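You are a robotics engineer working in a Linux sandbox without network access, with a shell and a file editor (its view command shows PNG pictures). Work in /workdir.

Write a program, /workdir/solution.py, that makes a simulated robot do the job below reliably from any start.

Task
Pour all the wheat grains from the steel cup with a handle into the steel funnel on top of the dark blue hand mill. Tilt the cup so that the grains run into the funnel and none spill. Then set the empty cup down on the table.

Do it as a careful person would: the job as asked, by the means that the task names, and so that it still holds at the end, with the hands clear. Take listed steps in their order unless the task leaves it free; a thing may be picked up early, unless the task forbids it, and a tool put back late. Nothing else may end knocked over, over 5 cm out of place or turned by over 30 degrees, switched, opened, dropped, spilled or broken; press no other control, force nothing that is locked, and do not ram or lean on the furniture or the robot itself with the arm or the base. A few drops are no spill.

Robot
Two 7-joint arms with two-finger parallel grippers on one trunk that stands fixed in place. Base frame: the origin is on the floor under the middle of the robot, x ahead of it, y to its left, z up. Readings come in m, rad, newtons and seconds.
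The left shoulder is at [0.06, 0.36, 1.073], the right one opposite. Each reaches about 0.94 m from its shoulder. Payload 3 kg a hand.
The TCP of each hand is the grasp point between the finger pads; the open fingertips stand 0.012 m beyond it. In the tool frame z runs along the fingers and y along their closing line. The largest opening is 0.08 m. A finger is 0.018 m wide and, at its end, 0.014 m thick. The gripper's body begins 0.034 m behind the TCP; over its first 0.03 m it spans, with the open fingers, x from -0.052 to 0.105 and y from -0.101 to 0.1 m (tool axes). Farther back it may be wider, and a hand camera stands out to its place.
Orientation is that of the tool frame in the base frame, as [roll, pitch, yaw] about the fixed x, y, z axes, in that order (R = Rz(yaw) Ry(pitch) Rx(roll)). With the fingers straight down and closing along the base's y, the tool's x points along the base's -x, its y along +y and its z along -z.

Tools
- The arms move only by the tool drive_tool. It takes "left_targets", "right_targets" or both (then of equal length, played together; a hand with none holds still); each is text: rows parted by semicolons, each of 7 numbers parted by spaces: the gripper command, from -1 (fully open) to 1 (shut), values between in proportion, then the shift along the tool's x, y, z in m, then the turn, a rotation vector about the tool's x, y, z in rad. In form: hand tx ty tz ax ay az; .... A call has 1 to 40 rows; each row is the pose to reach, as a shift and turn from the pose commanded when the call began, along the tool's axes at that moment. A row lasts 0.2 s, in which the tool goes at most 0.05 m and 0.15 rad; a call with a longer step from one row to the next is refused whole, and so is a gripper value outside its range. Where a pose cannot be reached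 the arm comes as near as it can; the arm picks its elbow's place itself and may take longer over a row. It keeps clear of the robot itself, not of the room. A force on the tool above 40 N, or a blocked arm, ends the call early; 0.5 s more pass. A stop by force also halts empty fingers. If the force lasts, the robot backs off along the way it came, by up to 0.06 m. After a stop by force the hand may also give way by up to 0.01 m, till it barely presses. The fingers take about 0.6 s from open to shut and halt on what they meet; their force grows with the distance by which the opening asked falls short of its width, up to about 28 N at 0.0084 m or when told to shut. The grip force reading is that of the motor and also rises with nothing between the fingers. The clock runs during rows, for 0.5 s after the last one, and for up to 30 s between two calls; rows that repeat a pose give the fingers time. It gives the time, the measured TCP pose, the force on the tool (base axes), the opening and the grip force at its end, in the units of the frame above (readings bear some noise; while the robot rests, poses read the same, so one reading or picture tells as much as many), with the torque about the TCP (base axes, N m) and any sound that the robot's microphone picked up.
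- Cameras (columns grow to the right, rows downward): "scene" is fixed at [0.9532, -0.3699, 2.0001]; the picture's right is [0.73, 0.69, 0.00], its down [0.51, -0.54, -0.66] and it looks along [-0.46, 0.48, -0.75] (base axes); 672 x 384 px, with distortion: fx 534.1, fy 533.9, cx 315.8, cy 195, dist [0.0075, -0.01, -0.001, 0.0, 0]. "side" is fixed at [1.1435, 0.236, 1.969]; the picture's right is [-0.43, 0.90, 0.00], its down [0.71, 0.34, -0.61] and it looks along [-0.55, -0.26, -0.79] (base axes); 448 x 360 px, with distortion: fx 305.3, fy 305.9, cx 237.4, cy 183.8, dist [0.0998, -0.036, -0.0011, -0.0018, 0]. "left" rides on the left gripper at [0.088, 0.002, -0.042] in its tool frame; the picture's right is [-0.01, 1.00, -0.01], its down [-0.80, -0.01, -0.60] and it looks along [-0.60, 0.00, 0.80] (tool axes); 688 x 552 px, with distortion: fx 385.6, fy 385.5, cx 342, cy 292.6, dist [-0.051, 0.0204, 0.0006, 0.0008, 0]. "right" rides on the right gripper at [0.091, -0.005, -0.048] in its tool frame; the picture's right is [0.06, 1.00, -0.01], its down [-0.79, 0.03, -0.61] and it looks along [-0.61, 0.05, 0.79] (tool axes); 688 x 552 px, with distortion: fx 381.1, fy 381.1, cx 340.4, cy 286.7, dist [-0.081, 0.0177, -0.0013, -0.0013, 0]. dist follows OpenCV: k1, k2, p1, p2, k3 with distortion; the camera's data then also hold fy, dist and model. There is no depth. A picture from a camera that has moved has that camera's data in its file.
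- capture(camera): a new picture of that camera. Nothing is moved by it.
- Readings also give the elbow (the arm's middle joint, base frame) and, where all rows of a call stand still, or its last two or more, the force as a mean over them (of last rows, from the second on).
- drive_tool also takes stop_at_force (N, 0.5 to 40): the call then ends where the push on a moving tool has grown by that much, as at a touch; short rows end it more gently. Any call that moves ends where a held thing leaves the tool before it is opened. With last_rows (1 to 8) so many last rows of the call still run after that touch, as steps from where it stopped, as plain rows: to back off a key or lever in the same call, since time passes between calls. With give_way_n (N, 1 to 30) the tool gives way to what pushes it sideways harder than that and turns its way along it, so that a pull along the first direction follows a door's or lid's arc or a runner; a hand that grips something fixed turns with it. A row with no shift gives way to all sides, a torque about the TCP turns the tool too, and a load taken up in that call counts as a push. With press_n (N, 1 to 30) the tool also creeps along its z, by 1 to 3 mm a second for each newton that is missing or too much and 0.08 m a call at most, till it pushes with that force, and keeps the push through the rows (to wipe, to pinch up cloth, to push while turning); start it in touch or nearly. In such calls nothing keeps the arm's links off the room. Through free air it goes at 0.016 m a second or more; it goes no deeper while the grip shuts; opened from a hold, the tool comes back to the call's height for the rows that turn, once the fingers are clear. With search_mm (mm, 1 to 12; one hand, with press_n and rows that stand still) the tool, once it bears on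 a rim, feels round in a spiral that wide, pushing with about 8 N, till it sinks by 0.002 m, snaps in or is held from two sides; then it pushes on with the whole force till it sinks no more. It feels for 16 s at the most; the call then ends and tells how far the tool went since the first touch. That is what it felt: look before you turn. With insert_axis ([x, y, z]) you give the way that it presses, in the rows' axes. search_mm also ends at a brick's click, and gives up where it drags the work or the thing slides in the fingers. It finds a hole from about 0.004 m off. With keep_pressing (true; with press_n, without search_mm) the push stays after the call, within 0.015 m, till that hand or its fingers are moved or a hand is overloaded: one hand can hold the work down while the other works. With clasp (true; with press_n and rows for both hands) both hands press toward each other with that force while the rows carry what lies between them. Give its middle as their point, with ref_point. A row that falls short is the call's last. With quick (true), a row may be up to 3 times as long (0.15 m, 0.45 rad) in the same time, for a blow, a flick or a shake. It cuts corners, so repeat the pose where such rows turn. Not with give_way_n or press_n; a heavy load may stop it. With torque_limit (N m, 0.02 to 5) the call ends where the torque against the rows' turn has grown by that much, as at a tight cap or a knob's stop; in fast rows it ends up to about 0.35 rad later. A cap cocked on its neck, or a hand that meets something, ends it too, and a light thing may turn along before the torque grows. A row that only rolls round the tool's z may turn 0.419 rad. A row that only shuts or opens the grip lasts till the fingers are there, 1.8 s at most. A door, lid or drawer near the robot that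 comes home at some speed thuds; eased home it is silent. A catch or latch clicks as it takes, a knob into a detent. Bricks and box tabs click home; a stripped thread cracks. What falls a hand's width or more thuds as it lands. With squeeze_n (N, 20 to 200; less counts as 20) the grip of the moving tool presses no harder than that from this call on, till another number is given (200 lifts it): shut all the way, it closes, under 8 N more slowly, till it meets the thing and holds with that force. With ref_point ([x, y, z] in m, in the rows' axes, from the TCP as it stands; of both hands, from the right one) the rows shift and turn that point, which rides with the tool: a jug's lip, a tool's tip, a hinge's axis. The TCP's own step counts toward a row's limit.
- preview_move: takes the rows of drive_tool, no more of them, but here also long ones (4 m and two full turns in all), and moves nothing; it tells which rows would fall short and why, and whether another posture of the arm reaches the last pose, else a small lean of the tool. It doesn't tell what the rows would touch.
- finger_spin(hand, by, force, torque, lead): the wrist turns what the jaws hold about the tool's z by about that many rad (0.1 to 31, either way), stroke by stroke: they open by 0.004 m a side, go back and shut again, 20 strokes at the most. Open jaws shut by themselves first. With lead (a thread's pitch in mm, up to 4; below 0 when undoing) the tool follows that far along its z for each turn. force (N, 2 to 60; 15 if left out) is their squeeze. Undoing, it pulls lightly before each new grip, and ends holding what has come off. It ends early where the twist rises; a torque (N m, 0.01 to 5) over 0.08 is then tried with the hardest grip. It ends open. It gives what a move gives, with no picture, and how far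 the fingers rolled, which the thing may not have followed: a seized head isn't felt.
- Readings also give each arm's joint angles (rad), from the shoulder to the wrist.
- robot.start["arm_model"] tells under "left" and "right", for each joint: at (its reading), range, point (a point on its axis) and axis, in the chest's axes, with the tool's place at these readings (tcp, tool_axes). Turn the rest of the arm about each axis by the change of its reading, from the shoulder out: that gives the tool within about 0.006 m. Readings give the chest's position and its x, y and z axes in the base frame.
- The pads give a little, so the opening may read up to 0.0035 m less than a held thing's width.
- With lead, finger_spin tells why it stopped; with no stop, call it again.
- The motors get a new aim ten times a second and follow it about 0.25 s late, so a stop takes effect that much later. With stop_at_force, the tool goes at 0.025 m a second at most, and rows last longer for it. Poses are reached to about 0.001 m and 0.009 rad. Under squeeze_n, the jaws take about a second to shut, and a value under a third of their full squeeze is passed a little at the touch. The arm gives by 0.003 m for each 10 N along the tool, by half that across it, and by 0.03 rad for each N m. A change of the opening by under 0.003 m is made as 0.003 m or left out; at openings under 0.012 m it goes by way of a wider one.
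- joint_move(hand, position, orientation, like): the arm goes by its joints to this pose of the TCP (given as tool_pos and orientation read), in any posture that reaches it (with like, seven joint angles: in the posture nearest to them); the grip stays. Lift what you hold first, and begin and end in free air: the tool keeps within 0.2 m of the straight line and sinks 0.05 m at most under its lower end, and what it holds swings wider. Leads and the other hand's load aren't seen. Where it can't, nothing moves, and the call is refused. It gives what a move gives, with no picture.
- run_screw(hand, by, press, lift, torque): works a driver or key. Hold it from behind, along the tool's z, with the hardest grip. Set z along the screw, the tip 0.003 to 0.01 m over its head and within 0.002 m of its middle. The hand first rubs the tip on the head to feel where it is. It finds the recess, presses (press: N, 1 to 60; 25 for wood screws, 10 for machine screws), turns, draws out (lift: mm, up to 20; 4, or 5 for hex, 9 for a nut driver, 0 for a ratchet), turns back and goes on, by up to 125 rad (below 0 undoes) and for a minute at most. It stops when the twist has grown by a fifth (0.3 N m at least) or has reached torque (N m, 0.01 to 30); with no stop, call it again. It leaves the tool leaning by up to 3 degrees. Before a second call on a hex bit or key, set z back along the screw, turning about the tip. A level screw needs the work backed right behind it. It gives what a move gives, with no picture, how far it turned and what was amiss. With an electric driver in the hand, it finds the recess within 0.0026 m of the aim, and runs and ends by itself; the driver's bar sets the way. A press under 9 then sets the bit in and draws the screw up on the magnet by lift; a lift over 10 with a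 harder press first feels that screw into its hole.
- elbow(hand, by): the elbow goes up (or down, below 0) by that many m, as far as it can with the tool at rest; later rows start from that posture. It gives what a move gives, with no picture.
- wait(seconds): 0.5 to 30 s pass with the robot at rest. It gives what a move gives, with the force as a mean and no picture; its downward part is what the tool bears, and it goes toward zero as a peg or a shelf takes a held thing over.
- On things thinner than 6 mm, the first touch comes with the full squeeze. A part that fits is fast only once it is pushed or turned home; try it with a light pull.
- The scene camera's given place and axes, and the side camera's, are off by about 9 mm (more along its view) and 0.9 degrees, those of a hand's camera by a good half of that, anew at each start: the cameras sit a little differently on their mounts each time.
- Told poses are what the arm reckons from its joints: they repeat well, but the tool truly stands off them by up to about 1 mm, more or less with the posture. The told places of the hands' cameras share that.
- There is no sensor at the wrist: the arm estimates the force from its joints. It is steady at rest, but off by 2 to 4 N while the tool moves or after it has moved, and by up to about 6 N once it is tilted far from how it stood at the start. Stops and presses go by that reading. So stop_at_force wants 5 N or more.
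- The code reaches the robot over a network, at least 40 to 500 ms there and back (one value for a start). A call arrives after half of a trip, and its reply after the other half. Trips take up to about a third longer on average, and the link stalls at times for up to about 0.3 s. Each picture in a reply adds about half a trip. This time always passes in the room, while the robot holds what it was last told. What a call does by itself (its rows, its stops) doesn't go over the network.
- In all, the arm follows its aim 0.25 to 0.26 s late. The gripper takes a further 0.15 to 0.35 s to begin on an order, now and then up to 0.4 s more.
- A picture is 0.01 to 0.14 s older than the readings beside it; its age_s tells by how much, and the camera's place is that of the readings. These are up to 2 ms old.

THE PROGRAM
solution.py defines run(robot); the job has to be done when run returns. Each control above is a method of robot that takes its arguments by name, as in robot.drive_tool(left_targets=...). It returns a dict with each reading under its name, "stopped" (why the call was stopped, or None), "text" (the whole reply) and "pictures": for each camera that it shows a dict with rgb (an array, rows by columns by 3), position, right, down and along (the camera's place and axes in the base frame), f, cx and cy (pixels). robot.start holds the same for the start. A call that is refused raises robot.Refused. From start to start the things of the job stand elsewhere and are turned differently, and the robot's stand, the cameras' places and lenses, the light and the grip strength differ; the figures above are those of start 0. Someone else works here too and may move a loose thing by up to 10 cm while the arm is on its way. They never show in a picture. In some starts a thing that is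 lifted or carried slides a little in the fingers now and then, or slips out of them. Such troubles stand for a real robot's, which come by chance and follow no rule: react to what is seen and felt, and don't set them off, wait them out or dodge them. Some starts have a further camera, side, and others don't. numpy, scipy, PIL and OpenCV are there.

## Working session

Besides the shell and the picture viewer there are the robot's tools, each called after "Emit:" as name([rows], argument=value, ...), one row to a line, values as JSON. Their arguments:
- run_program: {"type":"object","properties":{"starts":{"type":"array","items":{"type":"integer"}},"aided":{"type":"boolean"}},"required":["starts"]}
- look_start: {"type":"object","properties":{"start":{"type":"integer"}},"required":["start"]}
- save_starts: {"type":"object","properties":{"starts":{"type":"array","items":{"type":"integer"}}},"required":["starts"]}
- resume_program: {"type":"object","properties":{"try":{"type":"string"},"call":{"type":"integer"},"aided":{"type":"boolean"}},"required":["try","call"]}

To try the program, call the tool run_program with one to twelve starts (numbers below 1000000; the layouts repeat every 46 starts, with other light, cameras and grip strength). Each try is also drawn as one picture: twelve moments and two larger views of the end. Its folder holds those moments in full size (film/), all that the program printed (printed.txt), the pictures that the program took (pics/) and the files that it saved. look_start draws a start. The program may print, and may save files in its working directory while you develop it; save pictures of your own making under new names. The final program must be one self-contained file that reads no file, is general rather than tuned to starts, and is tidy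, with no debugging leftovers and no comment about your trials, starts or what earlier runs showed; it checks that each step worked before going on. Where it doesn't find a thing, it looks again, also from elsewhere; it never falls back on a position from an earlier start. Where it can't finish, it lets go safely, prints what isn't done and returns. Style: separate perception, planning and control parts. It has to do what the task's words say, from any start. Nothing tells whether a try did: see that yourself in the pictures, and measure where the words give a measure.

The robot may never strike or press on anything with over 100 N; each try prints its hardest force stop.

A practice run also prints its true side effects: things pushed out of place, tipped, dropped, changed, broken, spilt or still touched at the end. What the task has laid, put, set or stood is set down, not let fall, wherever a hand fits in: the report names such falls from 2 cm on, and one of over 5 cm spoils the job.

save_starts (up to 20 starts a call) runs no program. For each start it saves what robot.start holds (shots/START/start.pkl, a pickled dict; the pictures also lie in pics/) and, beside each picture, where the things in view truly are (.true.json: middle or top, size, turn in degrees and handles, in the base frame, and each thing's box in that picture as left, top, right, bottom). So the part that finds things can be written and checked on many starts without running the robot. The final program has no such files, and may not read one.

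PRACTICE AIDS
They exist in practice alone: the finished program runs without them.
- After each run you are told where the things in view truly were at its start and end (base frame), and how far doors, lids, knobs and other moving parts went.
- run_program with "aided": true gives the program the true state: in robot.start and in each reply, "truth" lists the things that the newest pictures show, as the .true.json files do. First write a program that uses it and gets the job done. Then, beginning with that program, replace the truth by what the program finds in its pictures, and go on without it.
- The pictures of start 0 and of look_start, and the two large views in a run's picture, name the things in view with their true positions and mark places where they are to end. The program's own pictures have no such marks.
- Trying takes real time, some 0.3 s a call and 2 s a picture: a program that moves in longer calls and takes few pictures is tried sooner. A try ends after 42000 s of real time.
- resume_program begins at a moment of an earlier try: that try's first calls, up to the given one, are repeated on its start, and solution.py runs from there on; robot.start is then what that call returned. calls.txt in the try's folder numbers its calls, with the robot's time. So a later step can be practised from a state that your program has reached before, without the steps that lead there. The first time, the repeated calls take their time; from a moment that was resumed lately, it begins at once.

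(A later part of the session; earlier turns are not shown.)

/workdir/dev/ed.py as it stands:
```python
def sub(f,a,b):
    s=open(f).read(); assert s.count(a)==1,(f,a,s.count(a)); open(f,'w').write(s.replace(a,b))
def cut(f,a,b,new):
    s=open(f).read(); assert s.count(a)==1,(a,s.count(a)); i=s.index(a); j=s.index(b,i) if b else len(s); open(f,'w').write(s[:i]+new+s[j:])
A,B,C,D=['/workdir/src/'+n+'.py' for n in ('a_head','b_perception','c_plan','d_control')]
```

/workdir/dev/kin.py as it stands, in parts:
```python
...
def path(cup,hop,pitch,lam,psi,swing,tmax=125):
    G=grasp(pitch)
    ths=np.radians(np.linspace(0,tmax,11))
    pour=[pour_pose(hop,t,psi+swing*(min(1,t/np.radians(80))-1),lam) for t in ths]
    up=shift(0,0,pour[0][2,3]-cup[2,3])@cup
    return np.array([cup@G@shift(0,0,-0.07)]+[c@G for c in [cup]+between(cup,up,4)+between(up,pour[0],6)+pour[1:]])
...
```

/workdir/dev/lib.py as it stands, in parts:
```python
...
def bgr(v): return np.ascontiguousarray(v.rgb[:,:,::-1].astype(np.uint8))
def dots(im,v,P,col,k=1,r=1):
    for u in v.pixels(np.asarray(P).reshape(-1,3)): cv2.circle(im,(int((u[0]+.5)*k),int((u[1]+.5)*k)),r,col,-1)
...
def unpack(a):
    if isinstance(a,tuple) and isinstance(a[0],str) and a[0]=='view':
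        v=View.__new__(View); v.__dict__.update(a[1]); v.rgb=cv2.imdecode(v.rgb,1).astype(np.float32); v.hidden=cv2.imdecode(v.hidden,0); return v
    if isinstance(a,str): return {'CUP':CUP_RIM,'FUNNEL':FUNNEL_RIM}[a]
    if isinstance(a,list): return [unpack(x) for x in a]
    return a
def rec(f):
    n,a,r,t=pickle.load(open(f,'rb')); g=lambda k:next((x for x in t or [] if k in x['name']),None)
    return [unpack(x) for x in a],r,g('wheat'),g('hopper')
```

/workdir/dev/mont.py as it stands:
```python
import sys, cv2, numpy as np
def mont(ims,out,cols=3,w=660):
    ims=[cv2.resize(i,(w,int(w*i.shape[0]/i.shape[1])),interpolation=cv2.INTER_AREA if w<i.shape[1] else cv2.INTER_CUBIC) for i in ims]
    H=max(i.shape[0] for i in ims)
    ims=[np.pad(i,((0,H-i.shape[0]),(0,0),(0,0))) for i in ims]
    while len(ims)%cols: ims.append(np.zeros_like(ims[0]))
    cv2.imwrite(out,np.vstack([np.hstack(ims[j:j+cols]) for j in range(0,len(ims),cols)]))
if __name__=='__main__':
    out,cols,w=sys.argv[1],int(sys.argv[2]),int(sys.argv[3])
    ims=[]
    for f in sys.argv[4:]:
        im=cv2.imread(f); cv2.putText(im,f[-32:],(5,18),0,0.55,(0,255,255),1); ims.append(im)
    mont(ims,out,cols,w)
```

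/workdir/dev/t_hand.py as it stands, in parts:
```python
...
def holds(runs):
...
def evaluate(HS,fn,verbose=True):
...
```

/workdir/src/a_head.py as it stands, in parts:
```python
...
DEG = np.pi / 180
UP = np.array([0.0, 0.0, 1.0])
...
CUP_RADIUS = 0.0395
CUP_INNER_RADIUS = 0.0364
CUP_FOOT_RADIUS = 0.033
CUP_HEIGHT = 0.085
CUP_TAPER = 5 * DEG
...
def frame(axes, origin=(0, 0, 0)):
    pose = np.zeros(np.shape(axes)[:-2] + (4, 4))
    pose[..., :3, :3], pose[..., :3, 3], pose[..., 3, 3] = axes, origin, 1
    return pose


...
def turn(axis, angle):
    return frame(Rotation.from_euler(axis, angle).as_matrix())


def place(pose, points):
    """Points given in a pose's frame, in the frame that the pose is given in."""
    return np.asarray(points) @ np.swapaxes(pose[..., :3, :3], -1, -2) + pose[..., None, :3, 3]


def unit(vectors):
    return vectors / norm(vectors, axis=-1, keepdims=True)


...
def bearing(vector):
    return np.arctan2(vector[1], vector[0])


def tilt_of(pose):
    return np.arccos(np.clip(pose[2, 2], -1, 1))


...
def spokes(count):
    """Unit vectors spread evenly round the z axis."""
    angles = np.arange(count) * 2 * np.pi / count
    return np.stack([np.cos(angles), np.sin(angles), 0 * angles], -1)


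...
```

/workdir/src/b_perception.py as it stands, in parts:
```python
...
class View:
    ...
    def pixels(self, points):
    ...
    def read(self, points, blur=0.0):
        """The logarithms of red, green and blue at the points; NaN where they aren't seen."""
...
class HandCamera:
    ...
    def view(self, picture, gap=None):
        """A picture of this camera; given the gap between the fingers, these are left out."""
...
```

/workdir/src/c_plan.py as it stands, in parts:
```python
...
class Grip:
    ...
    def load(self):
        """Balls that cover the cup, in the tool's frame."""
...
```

View /workdir/viz/m.png

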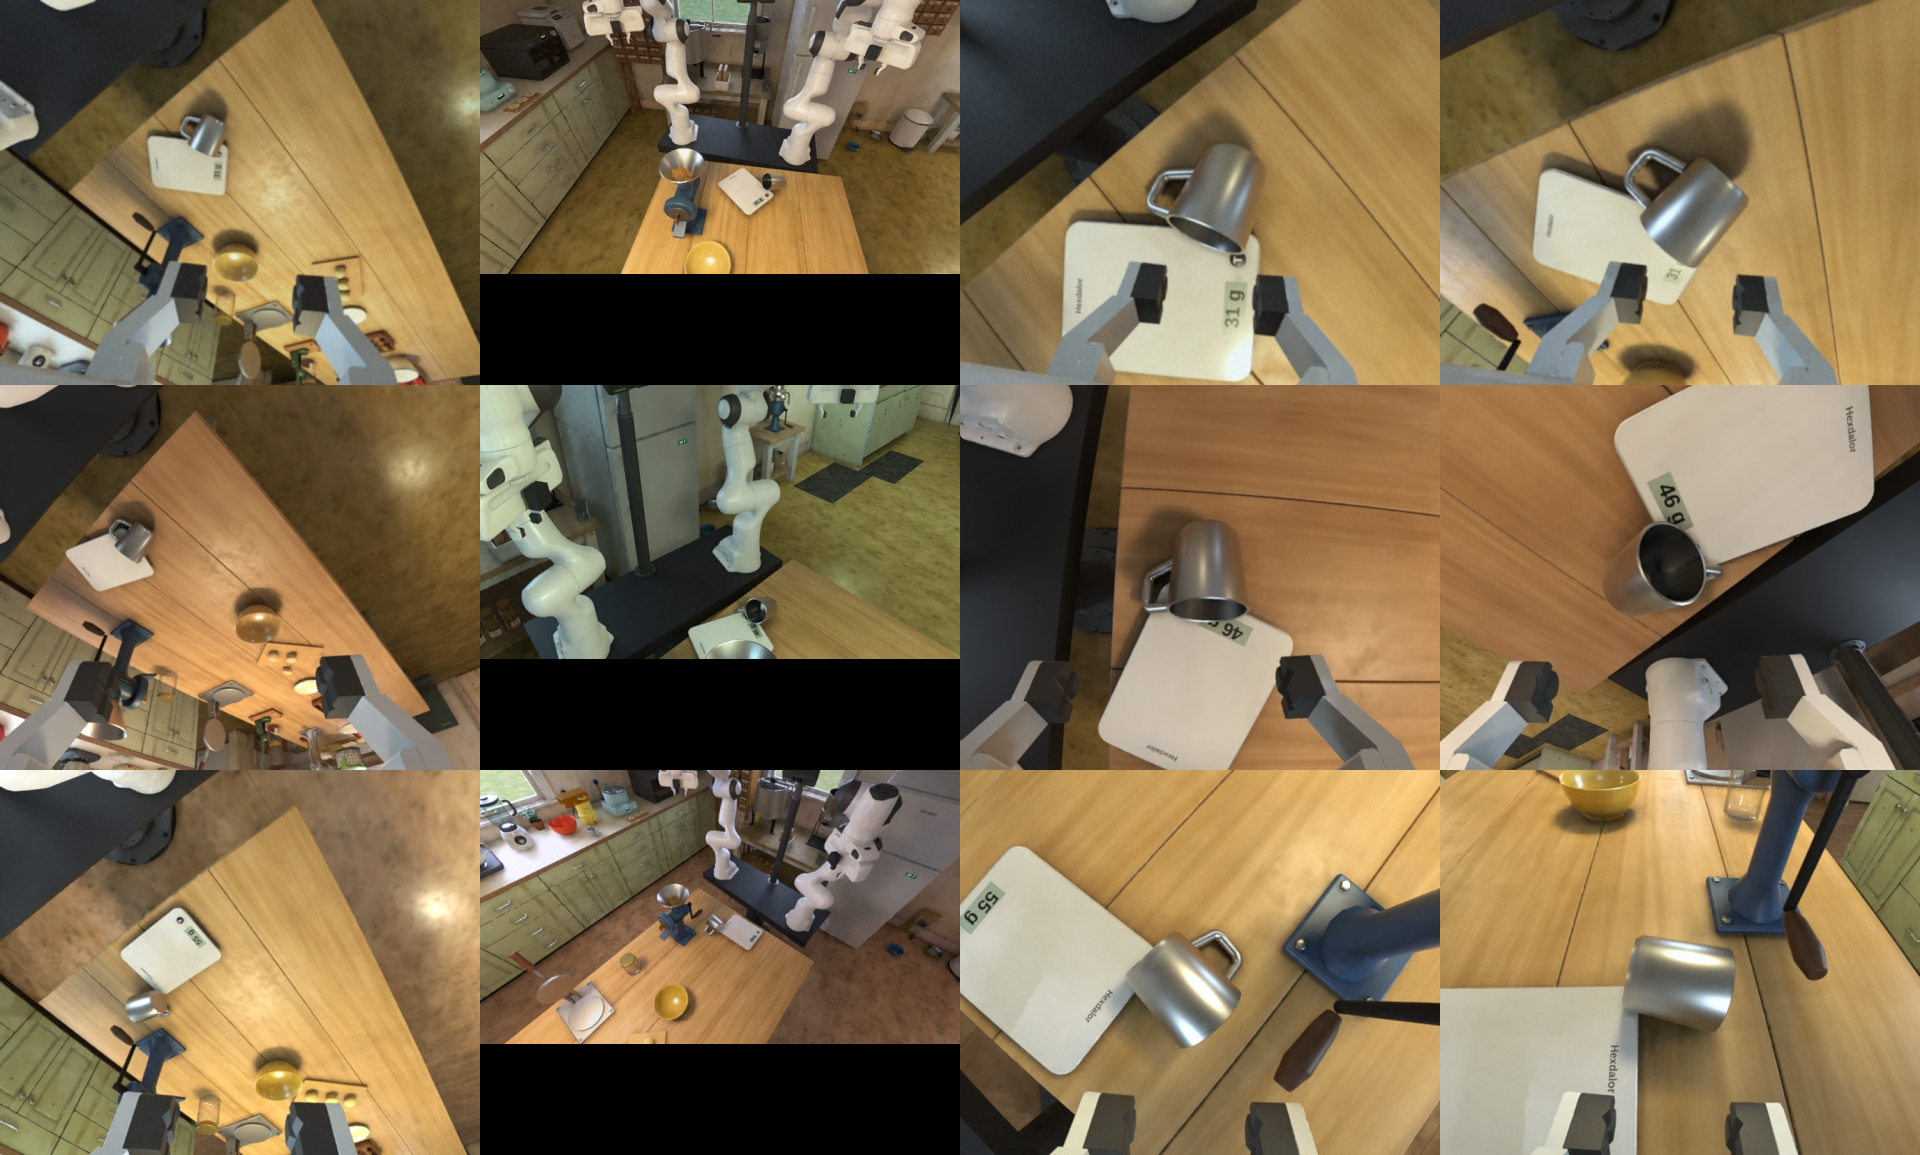

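```bash
cd /workdir && cat dev/show.py dev/t_hand.py; dev/py dev/show.py 4 480 016_start18:8 016_start23:20 016_start27:8 016_start28:8 016_start19:8,9,30,40; ls runs | tail -40 | tr '\n' ' '
```

```text
from lib import *
ims=[]
for spec in sys.argv[3:]:
    run,ns=spec.split(':')
    for n in ns.split(','):
        f=glob.glob(f'/workdir/runs/{run}/rec/{int(n):03d}_*')[0]; a,r,c,h=rec(f)
        v=next(x for x in a if isinstance(x,View)); im=((bgr(v)/255)**0.7*255).astype(np.uint8)
        if r is not None and 'find' in f: dots(im,v,r+spokes(24)*a[0].radius,(0,255,0),r=2)
        if r is not None and 'in_hand' in f:
            dots(im,v,place(a[1]@r,spokes(48)*CUP_RIM.radius),(0,255,0),r=2); dots(im,v,place(a[1]@r,spokes(24)*0.031-0.08*UP),(0,255,255),r=2)
        cv2.drawContours(im,cv2.findContours(v.hidden,cv2.RETR_LIST,cv2.CHAIN_APPROX_NONE)[0],-1,(255,0,255),1)
        cv2.putText(im,f'{run} {n}',(5,28),0,0.9,(0,255,255),2); ims.append(im)
mont(ims,'/workdir/viz/m.png',int(sys.argv[1]),int(sys.argv[2]))
from lib import *
np.set_printoptions(precision=1,suppress=True,linewidth=200)
def holds(runs):
    for d in sorted(sum((glob.glob(f'/workdir/runs/{r}*') for r in runs),[])):
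        H=[]
        for f in sorted(glob.glob(d+'/rec/*'))+['end']:
            if 'in_hand' in f:
                a,r,c,h=rec(f)
                if int(d.split('/')[-1][:3])<=12:
                    dv=a[1][:3,:3]@[-0.002,0,-0.0003]; a[0].pose[:3,3]+=dv; a[0].eye=a[0].pose[:3,3]
                if c: H.append((d.split('/')[-1]+':'+f.split('/')[-1][:3],a,c))
            elif H: yield H; H=[]
def evaluate(HS,fn,verbose=True):
    E=[]; none=0; t0=time.time()
    for H in HS:
        held=H[0][1][2]; line=''
        for k,(tag,a,c) in enumerate(H):
            n=fn(a[0],a[1],held)
            if n is None: none+=1; line+=' NONE#'+tag[-2:]; continue
            held=n; e=tilt_of(a[1]@n)/DEG-c['tilt']; ce=(place(a[1]@n,[[0.0235,0,-0.0425]])[0]-c['centre'])*1000
            E.append((abs(e),norm(ce))); line+=' %d'%round(-inv(n)[2,3]*1000)+('(%+d°#%s)'%(e,tag[-2:]) if abs(e)>3 else '')
        if verbose: print(H[0][0],line)
    print('none',none,'tilt',np.percentile(np.array(E)[:,0],[50,90,98,100]),'centre',np.percentile(np.array(E)[:,1],[50,90,98,100]),'%.2fs each'%((time.time()-t0)/(len(E)+none)))
if __name__=='__main__': evaluate(holds(sys.argv[1:]),cup_in_hand)
015_start3 015_start4 015_start5 015_start8 016_start14 016_start17 016_start18 016_start19 016_start21 016_start23 016_start25 016_start26 016_start27 016_start28 016_start30 016_start32 017_start0 017_start12 017_start14 017_start16 017_start17 017_start19 017_start23 017_start24 017_start27 017_start3 017_start33 017_start5 018_start46 018_start47 018_start48 018_start49 018_start50 018_start53 018_start54 018_start55 018_start57 018_start58 018_start69 018_start72 
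```

View /workdir/viz/m.png

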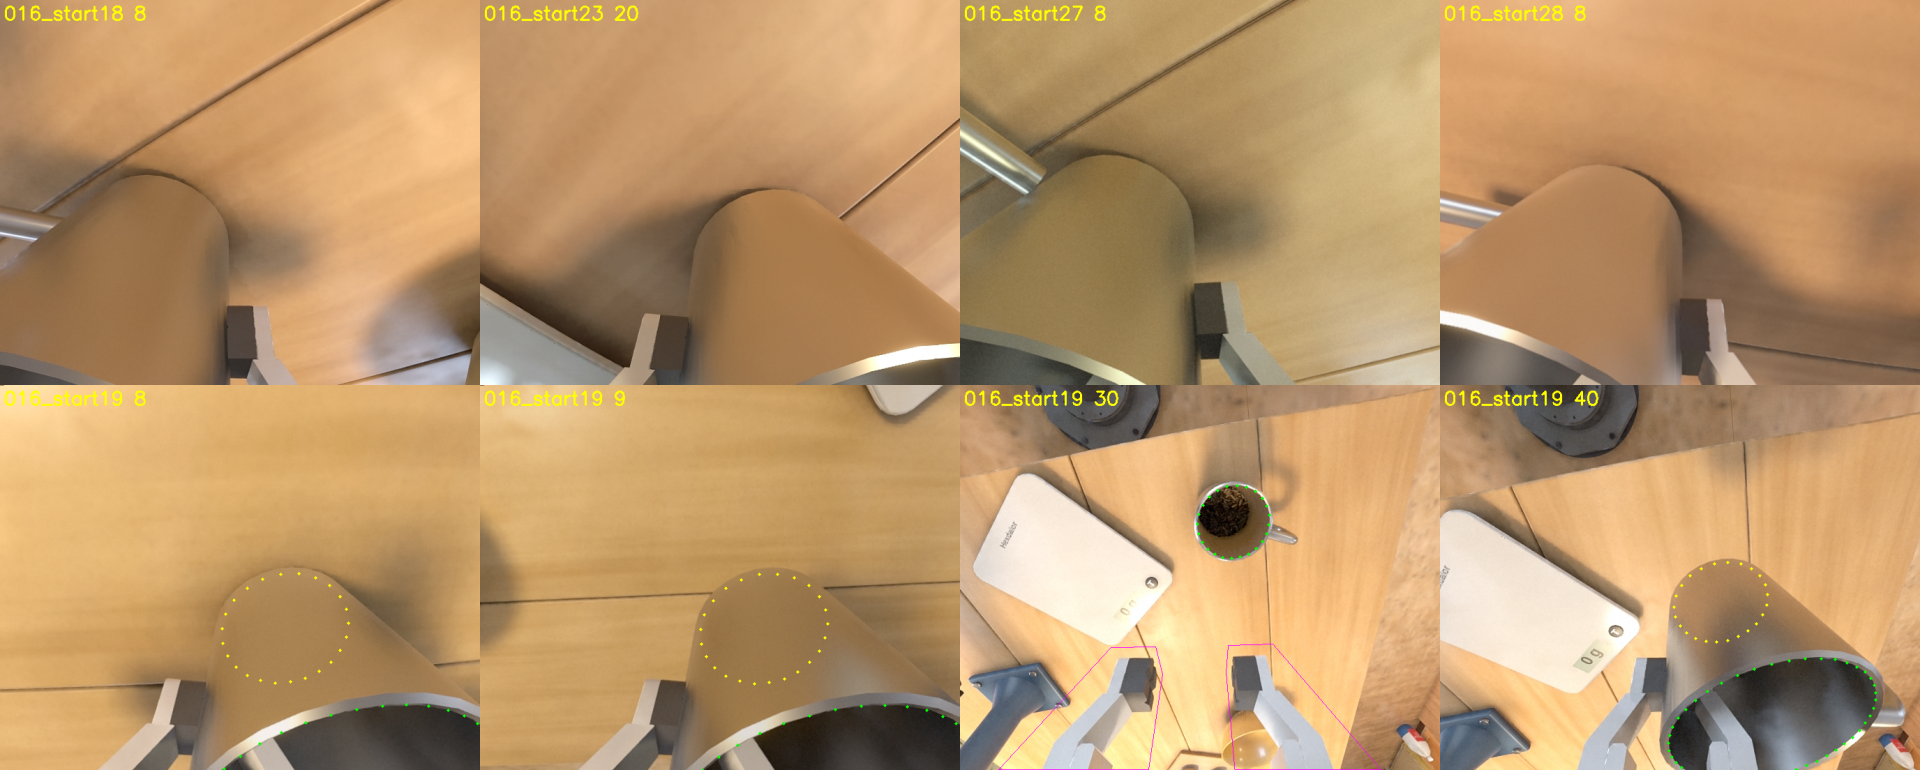

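```bash
cd /workdir && cat > dev/v_prof.py <<'E'
from lib import *
ims=[]
for s,k in (('46',0),('46',6),('54',0),('54',6),('69',5),('49',6)):
    ov,cl,mill,c=pickle.load(open(f'runs/018_start{s}/drop.pkl','rb')); v=unpack(cl)[k]
    u=v.pixels(np.array([c['centre']]))[0].astype(int); im=bgr(v)
    ims.append(im[max(0,u[1]-100):u[1]+100,u[0]-100:u[0]+100])
mont(ims,'viz/m.png',3,600)
E
dev/py dev/v_prof.py
```

```text
(no output)
```

View /workdir/viz/m.png

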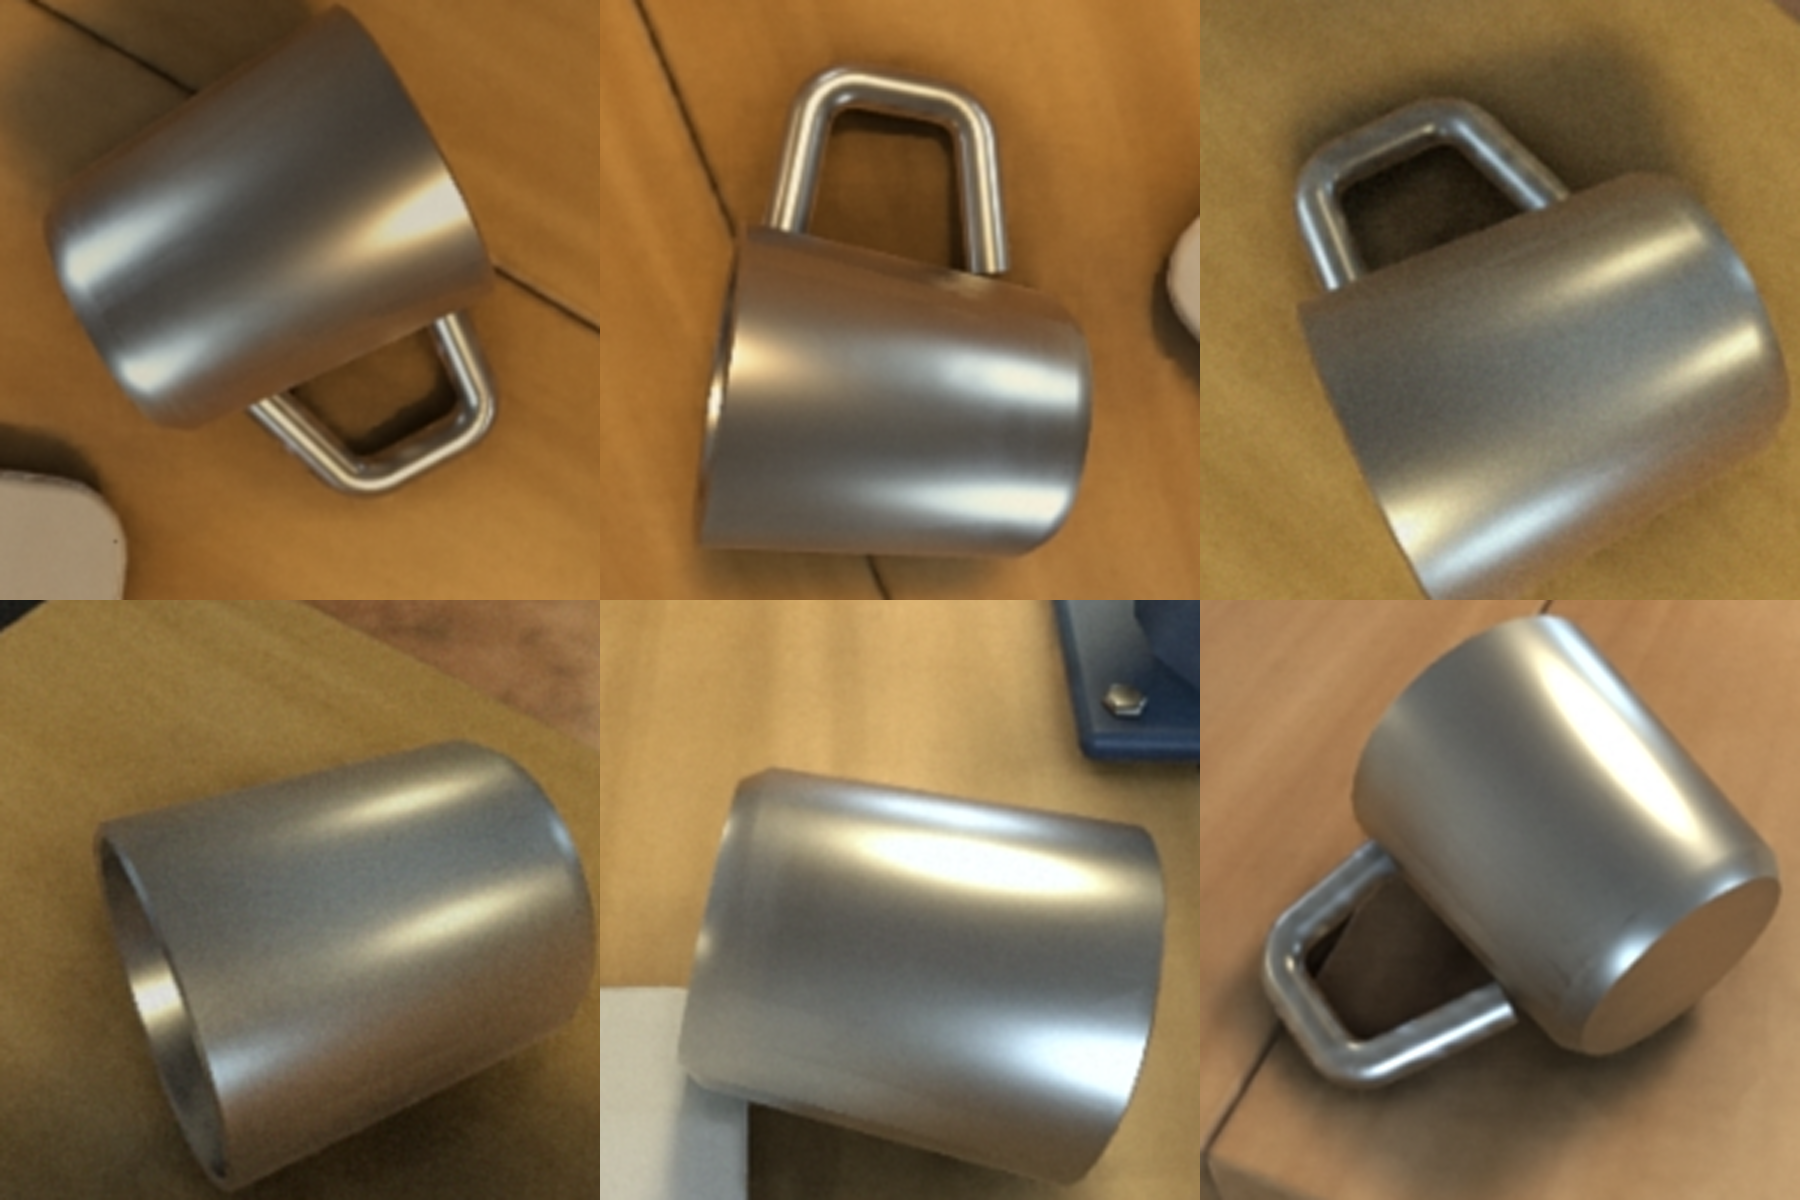

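```bash
cd /workdir && cat > dev/n_fit.py <<'E'
from lib import *
CUP_HEEL=0.007
P=dict(w_in=1.0,w_out=0.6,w_body=0.6,s_body=0.2,neutral=0.5,n=700,prior=0.03,N=72)
def cup_outline(eye):
    """Points on the cup's edges as seen from a place in its frame, the ways across them, and which are the mouth's."""
    ring = spokes(P['N'])
    facing = (CUP_RADIUS + eye[2] * np.tan(CUP_TAPER)) / norm(eye[:2])
    front = ring[:, :2] @ unit(eye[:2]) > facing
    heel = lambda outward: (CUP_FOOT_RADIUS - CUP_HEEL) * outward - (CUP_HEIGHT - CUP_HEEL) * UP
    mouth, rim, foot = ring[:len(ring) * (unit(eye)[2] > 0.15)], ring[front | (eye[2] > 0)], ring[front == (eye[2] > -CUP_HEIGHT+CUP_HEEL)]
    half = np.arccos(np.clip(facing, -1, 1))
    sides = np.array([turn("z", bearing(eye) + side * half)[:3, 0] for side in (-1, 1)])[:2*(abs(facing)<1)]
    walls = np.concatenate(np.linspace(CUP_RADIUS * sides, CUP_FOOT_RADIUS * sides - (CUP_HEIGHT - CUP_HEEL) * UP, 20))
    points = np.vstack([CUP_INNER_RADIUS * mouth, CUP_RADIUS * rim, heel(foot), walls])
    along = np.vstack([np.cross(UP, np.vstack([mouth, rim, foot])), np.tile(UP, (len(walls), 1))])
    across = unit(np.cross(along, points - eye)) * np.copysign(1,points - eye)[:, 2:]
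    kind = np.repeat([0, 1, 2, 3], [len(mouth), len(rim), len(foot), len(walls)])
    return points + CUP_HEEL * across * (kind == 2)[:, None], across, kind

def edge_merits(view, cup, poses, step):
    points, across, kind = cup_outline(place(inv(cup), view.eye)[0])
    inside, outside = view.read(np.array([place(poses, points + side * step * across) for side in (-1, 1)]), blur=step / 2)
    rise = outside - inside
    return np.tanh(np.where(kind == 0, rise[..., 2] / 0.4, np.abs(rise).max(-1) / np.where(kind == 1, 0.4, P['s_body']))), kind

def fit_cup(views, cup, pivot, leeway, steps, n=None):
    mean, spread = np.zeros(len(leeway)), np.eye(len(leeway))
    dice = np.random.default_rng(0); best = cup
    for step in steps:
        draws = dice.multivariate_normal(mean, spread, n or P['n'])
        twists = draws @ leeway
        poses = pivot @ frame(Rotation.from_rotvec(twists[:, 3:]).as_matrix(), twists[:, :3]) @ inv(pivot) @ cup
        E = [edge_merits(view, best, poses, step) for view in views]
        edges, kind = np.hstack([e[0] for e in E]), np.hstack([e[1] for e in E])
        w = np.array([P['w_in'], P['w_out'], P['w_body'], P['w_body']])[kind]
        merit = np.nan_to_num(edges - P['neutral']) @ w / w.sum()
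        ranks = np.argsort(P['prior'] * norm(draws, axis=1) - merit)
        mean, spread, best = draws[ranks[:5]].mean(0), 1.5 * np.cov(draws[ranks[:35]].T), poses[ranks[0]]
    e = edges[ranks[0]]
    return best, np.nanmean(e), [np.nanmean(e[kind == k]) if np.isfinite(e[kind == k]).any() else np.nan for k in range(4)]

Q=[]
def in_hand(view, tool, held):
    leeway = np.zeros((5, 6)); leeway[:3, :3] = np.diag([0.005, 0.001, 0.008])
    leeway[3:, 3:] = 3 * DEG * np.cross(held[:3, 2], [0, 1, 0]), [0, 9 * DEG, 0]
    cup, m, parts = fit_cup([view], tool @ held, tool, leeway, np.geomspace(0.0015, 0.0006, 6))
    Q.append([m]+parts)
    return inv(tool) @ cup if m > 0.45 else None
if __name__=='__main__':
    import t_hand
    t_hand.evaluate(t_hand.holds(sys.argv[1:]),in_hand)
    np.set_printoptions(precision=2); print(np.nanpercentile(Q,[0,2,10,50,90],axis=0))
E
dev/py dev/t_hand.py 016 | tail -40 & dev/py dev/n_fit.py 016 > /tmp/o2; wait; cat /tmp/o2
```

```text
016_start14:008  28 21 21 21 20 21
016_start14:020  28 28 28 28 28 28
016_start14:032  28 27 27 27 27 27 27 28 27 27 27
016_start17:008  24 17 17 18 17 17
016_start17:020  24 20 20 19 18 19
016_start17:032  28 28 27 27 27 27 27 27 27 27 21
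016_start18:008  NONE#08
016_start18:015  NONE#15
016_start18:022  NONE#22 NONE#23 NONE#24 NONE#25 NONE#26 NONE#27
016_start18:034  28 27 28 28 28 28 29 28 26 27 28
016_start19:008  28 28 28 28 29 29
016_start19:020  28 22 22 22 22 22
016_start19:032  29 23 22 23 23 22 22 22 23
016_start21:008  28 28 28 28 29 29
016_start21:020  29 28 28 30 29 28 28 28 28 27 28
016_start23:008  28 23 23 22 22 22
016_start23:020  NONE#20
016_start23:027  NONE#27
016_start23:034  NONE#34 NONE#35 NONE#36 NONE#37 NONE#38 NONE#39 NONE#40 NONE#41 NONE#42 NONE#43 NONE#44
016_start25:008  28 28 28 28 28 28
016_start25:020  24 24 25 25 25 25 25 24 24 23 23
016_start26:008  28 29 29 28 28 28
016_start26:020  28 28 28 28 28 28 28 28 28 28 28
016_start27:008  NONE#08
016_start27:015  NONE#15
016_start27:022  NONE#22 24 24 24 23 24
016_start27:034  27 27 27 26 26 25 25 26 24 25 25
016_start28:008  NONE#08
016_start28:015  NONE#15
016_start28:022  NONE#22 NONE#23 NONE#24 NONE#25 NONE#26 NONE#27
016_start28:034  28 28 29 28 29 29 29 29 29 29 29
016_start30:008  29 29 29 29 29 29
016_start30:020  30 30 29 29 30 29 28 28 29 29 29
016_start32:008  28 28 28 27 28 28
016_start32:020  28 28 29 29 29 29 29 29 29 29 29
none 32 tilt [0.5 1.6 2.1 2.9] centre [1.5 3.  3.9 4.8] 0.12s each
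016_start14:008  28 22 22 22 21 22
016_start14:020  29 29 28 28 27 28
016_start14:032  28 27 28 28 28 28 28 28 27 27 28
016_start17:008  24 18 18 19 18 18
016_start17:020  26 21 21 20 20 19
016_start17:032  28 27 27 27 28 28 27 27 27 27 21
016_start18:008  29
016_start18:015  29
016_start18:022  29 30 29 29 29 29
016_start18:034  28 27 27 26 27 27 27 27 26 27 28
016_start19:008  28 28 28 28 28 28
016_start19:020  28 22 22 22 22 23
016_start19:032  28 23 22 24 24 23 23 23 23
016_start21:008  29 29 29 29 28 28
016_start21:020  28 28 28 29 28 28 28 28 28 28 29
016_start23:008  28 24 24 22 22 22
016_start23:020  28
016_start23:027  27
016_start23:034  28 28 27 27 27 28 28 28 28 28 28
016_start25:008  28 29 29 28 29 28
016_start25:020  24 24 25 23 23 23 24 23 23 23 23
016_start26:008  27 28 28 29 29 29
016_start26:020  27 27 28 27 27 27 27 28 27 28 27
016_start27:008  28
016_start27:015  27
016_start27:022  28 24 24 24 24 24
016_start27:034  28 28 28 27 28 27 27 28 27 27 27
016_start28:008  29
016_start28:015  29
016_start28:022  28 28 28 28 28 28
016_start28:034  29 28 29 29 29 29 29 30 29 29 29
016_start30:008  29 29 29 29 29 29
016_start30:020  30 30 28 29 28 28 28 28 30 30 30
016_start32:008  29 29 29 29 28 29
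016_start32:020  28 28 28 27 27 27 28 28 27 27 28
none 0 tilt [0.5 1.  1.5 2. ] centre [1.8 2.8 3.4 3.6] 0.22s each
[[0.54 0.43 0.51 0.21 0.45]
 [0.6  0.62 0.56 0.35 0.52]
 [0.66 0.7  0.67 0.46 0.59]
 [0.75 0.87 0.78 0.72 0.72]
 [0.83 0.97 0.89 0.87 0.83]]
```

```bash
cd /workdir && (dev/py dev/n_fit.py 013 012 | grep -E "°|NONE|none|\[" ) & cd /workdir; cat > dev/t_neg.py <<'E'
from n_fit import *
import t_hand
H=list(t_hand.holds(['016']))
rng=np.random.default_rng(0)
for h in H:
    tag,a,c=h[rng.integers(len(h))]
    v=a[0]; 
    fs=glob.glob('runs/'+tag.split(':')[0]+'/rec/*find*'); o=rec(fs[rng.integers(len(fs))])[0][1]
    v.rgb=cv2.resize(o.rgb,v.rgb.shape[1::-1])
    in_hand(v,a[1],a[2])
np.set_printoptions(precision=2);print(np.sort(np.array(Q)[:,0]))
E
dev/py dev/t_neg.py; wait
```

```text
[0.21 0.23 0.25 0.26 0.26 0.27 0.27 0.27 0.28 0.28 0.28 0.29 0.32 0.33 0.37 0.37 0.38 0.38 0.39 0.39 0.41 0.44 0.46 0.49 0.49 0.49 0.52 0.54 0.61 0.67 0.7  0.7  0.71 0.72 0.77]
012_start10:008  15(+8°#08) 15(+9°#09) 15(+9°#10) 15(+8°#11) 15(+8°#12)
013_start1:019  25(+21°#19) 26(+21°#20) 28(+18°#21) 25(+22°#22) 27(+17°#23) 28(+15°#24) 27(+13°#25) 27(+24°#26) 26(+25°#27) 27(+22°#28)
none 0 tilt [ 0.5  1.3 18.1 25.8] centre [ 1.8  3.3 28.4 46.3] 0.20s each
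[[0.54 0.62 0.49 0.09 0.28]
 [0.63 0.7  0.61 0.21 0.45]
 [0.68 0.8  0.72 0.39 0.54]
 [0.79 0.9  0.85 0.69 0.7 ]
 [0.86 0.99 0.91 0.89 0.86]]
```

```bash
cd /workdir && cat > dev/v_fit.py <<'E'
from n_fit import *
ims=[]
for spec in sys.argv[1:]:
    run,ns=spec.split(':')
    for n in ns.split(','):
        a,r,c,h=rec(glob.glob(f'/workdir/runs/{run}/rec/{int(n):03d}_*')[0]); v=a[0]; im=((bgr(v)/255)**0.7*255).astype(np.uint8)
        n_=in_hand(*a); print(spec,n,np.round(Q[-1],2),c, None if r is None else tilt_of(a[1]@r)/DEG)
        for p,col in ((a[2],(0,0,255)),(n_,(0,255,0))):
            cup=a[1]@p; dots(im,v,place(cup,cup_outline(place(inv(cup),v.eye)[0])[0]),col,r=2)
        ims.append(im)
mont(ims,'viz/m.png',3,600)
E
dev/py dev/v_fit.py 012_start10:8 013_start1:19,20
```

```text
012_start10:8 8 [0.93 0.97 0.88  nan  nan] {'name': 'cup of wheat', 'centre': [0.823, -0.047, 0.901], 'size': [0.127, 0.076, 0.085], 'yaw': -169.0, 'tilt': 0, 'foot_top_z': [0.858, 0.943]} 0.8176529368124978
013_start1:19,20 19 [0.86 0.87 0.79 0.98 0.89] {'name': 'cup of wheat', 'centre': [0.441, -0.018, 0.899], 'size': [0.127, 0.076, 0.085], 'yaw': -120.0, 'tilt': 0, 'foot_top_z': [0.857, 0.942]} 0.475739302312923
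013_start1:19,20 20 [0.71 0.8  0.91 0.42 0.53] {'name': 'cup of wheat', 'centre': [0.441, -0.018, 1.007], 'size': [0.127, 0.076, 0.085], 'yaw': -120.0, 'tilt': 1, 'foot_top_z': [0.964, 1.051]} 2.1701379342469163
```

View /workdir/viz/m.png

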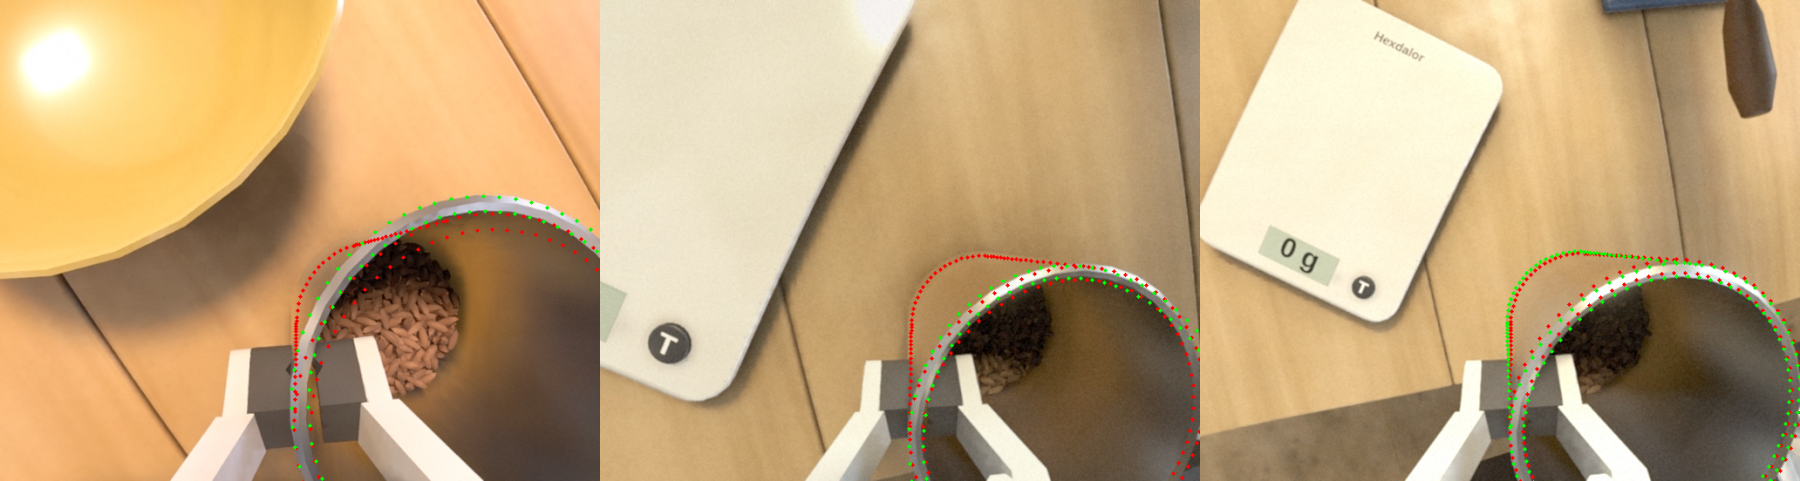

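```bash
cd /workdir && cat > dev/n_fit.py <<'E'
from lib import *
CUP_HEEL=0.007
P=dict(w_out=0.6,s_body=0.25,neutral=0.5,n=700,prior=0.03,N=72)
for kv in os.environ.get('P','').split():
    k,v=kv.split('='); P[k]=float(v)
def cup_outline(eye):
    """The cup's edges as seen from a place in its frame.

    Gives points on them, the way across at each, its length in the picture, and whether
    it lies on the inner edge of the rim.
    """
    ring, heel = spokes(72), (CUP_HEEL - CUP_HEIGHT) * UP
    grazing = (CUP_RADIUS + eye[2] * np.tan(CUP_TAPER)) / norm(eye[:2])
    front = ring[:, :2] @ unit(eye[:2]) > grazing
    mouth = CUP_INNER_RADIUS * ring[:len(ring) * (unit(eye)[2] > 0.15)]
    rim = CUP_RADIUS * ring[front | (eye[2] > 0)]
    foot = (CUP_FOOT_RADIUS - CUP_HEEL) * ring[front == (eye[2] > heel[2])]
    sides = Rotation.from_euler("z", np.c_[[-1, 1]] * np.arccos(grazing.clip(-1, 1)) + bearing(eye)).apply([1, 0, 0])
    walls, down = np.linspace(CUP_RADIUS * sides, CUP_FOOT_RADIUS * sides + heel, 20, retstep=True)
    points = np.vstack([mouth, rim, *walls, foot + heel])
    steps = np.vstack([np.cross(UP, np.r_[mouth, rim]) * 5 * DEG, *[down * (abs(grazing) < 1) + 1e-9] * 20, np.cross(UP, foot) * 5 * DEG])
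    across = np.cross(steps, points - eye) * np.copysign(1, points - eye)[:, 2:]
    points[len(points) - len(foot):] += CUP_HEEL * unit(across[len(points) - len(foot):])
    return points, unit(across), norm(across, axis=1) / norm(points - eye, axis=1) ** 2, np.arange(len(points)) < len(mouth)

def outline_merit(view, cup, poses, step):
    points, across, lengths, inner = cup_outline(place(inv(cup), view.eye)[0])
    inside, outside = view.read(np.array([place(poses, points + side * step * across) for side in (-1, 1)]), blur=step / 2)
    edges = np.tanh(np.where(inner, (outside - inside)[..., 2] / 0.4, np.abs(outside - inside).max(-1) / P['s_body']))
    weights = lengths * np.where(inner, 1, P['w_out']) * (np.isfinite(edges).mean(0) + 0.05)
    return np.average(np.nan_to_num(edges, nan=P['neutral']), 1, weights)

def fit_cup(views, cup, pivot, leeway, steps, n=700):
    mean, spread = np.zeros(len(leeway)), np.eye(len(leeway))
    dice = np.random.default_rng(0); best = cup
    for step in steps:
        draws = dice.multivariate_normal(mean, spread, n)
        twists = draws @ leeway
        poses = pivot @ frame(Rotation.from_rotvec(twists[:, 3:]).as_matrix(), twists[:, :3]) @ inv(pivot) @ cup
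        merit = np.mean([outline_merit(view, best, poses, step) for view in views], 0)
        ranks = np.argsort(P['prior'] * norm(draws, axis=1) - merit)
        mean, spread, best = draws[ranks[:5]].mean(0), 1.5 * np.cov(draws[ranks[:35]].T), poses[ranks[0]]
    return best, merit[ranks[0]]

Q=[]
def in_hand(view, tool, held):
    leeway = np.zeros((5, 6)); leeway[:3, :3] = np.diag([0.005, 0.001, 0.008])
    leeway[3:, 3:] = 3 * DEG * np.cross(held[:3, 2], [0, 1, 0]), [0, 9 * DEG, 0]
    cup, m = fit_cup([view], tool @ held, tool, leeway, np.geomspace(0.0015, 0.0006, 6))
    Q.append([m])
    return inv(tool) @ cup if m > 0.45 else None
if __name__=='__main__':
    import t_hand
    t_hand.evaluate(t_hand.holds(sys.argv[1:]),in_hand)
    np.set_printoptions(precision=2); print(np.nanpercentile(Q,[0,2,10,50,90]))
E
(dev/py dev/n_fit.py 013 012 | grep -E "°|NONE|none|\[" >/tmp/o1) & dev/py dev/n_fit.py 016 | grep -E "°|NONE|none|\["; dev/py dev/t_neg.py; wait; cat /tmp/o1
```

```text
016_start17:008  25(+3°#08) 18 18 19 18 18
016_start17:020  25(+3°#20) 20 19 20 19 19
none 0 tilt [0.5 1.1 2.  3.2] centre [1.8 2.8 3.2 3.6] 0.23s each
[0.6  0.66 0.7  0.78 0.84]
[0.25 0.28 0.31 0.33 0.33 0.33 0.36 0.37 0.37 0.38 0.39 0.39 0.4  0.4  0.42 0.43 0.44 0.46 0.47 0.49 0.49 0.5  0.5  0.51 0.51 0.51 0.52 0.54 0.54 0.58 0.6  0.61 0.62 0.67 0.67]
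012_start10:008  13 14(+7°#09) 14(+7°#10) 14(+8°#11) 14(+8°#12)
013_start9:008  19 19(+4°#09) 19(+4°#10) 21 20
none 0 tilt [0.5 1.2 2.4 8.2] centre [ 1.8  3.1  8.7 46.6] 0.22s each
[0.66 0.72 0.77 0.84 0.9 ]
```

```bash
cd /workdir && python3 - <<'E'
import sys; sys.path.insert(0,'dev')
from ed import *
f='dev/n_fit.py'
sub(f,"P=dict(w_out=0.6,","P=dict(w_out=0.6,w_body=0.3,")
sub(f,"np.where(inner, 1, P['w_out'])","np.where(inner, 1, np.where(points[:,2]==0,P['w_out'],P['w_body']))")
E
(dev/py dev/n_fit.py 013 012 | grep -E "°|NONE|none|\[" >/tmp/o1) & dev/py dev/n_fit.py 016 | grep -E "°|NONE|none|\["; dev/py dev/t_neg.py; wait; cat /tmp/o1
```

```text
016_start17:020  24(+3°#20) 20 20 19 19 19
016_start18:008  26(+3°#08)
none 0 tilt [0.6 1.2 2.2 3.3] centre [1.7 2.9 3.3 5.3] 0.23s each
[0.65 0.68 0.72 0.81 0.86]
[0.25 0.27 0.28 0.32 0.33 0.35 0.36 0.37 0.38 0.41 0.41 0.42 0.43 0.44 0.45 0.45 0.46 0.47 0.47 0.47 0.48 0.49 0.5  0.51 0.52 0.52 0.53 0.55 0.56 0.59 0.6  0.6  0.61 0.64 0.72]
013_start9:008  19 18(+4°#09) 18(+4°#10) 19(-3°#11) 19(-3°#12)
none 0 tilt [0.5 1.3 2.4 4.4] centre [ 1.9  3.1  4.7 46.1] 0.21s each
[0.72 0.74 0.81 0.87 0.92]
```

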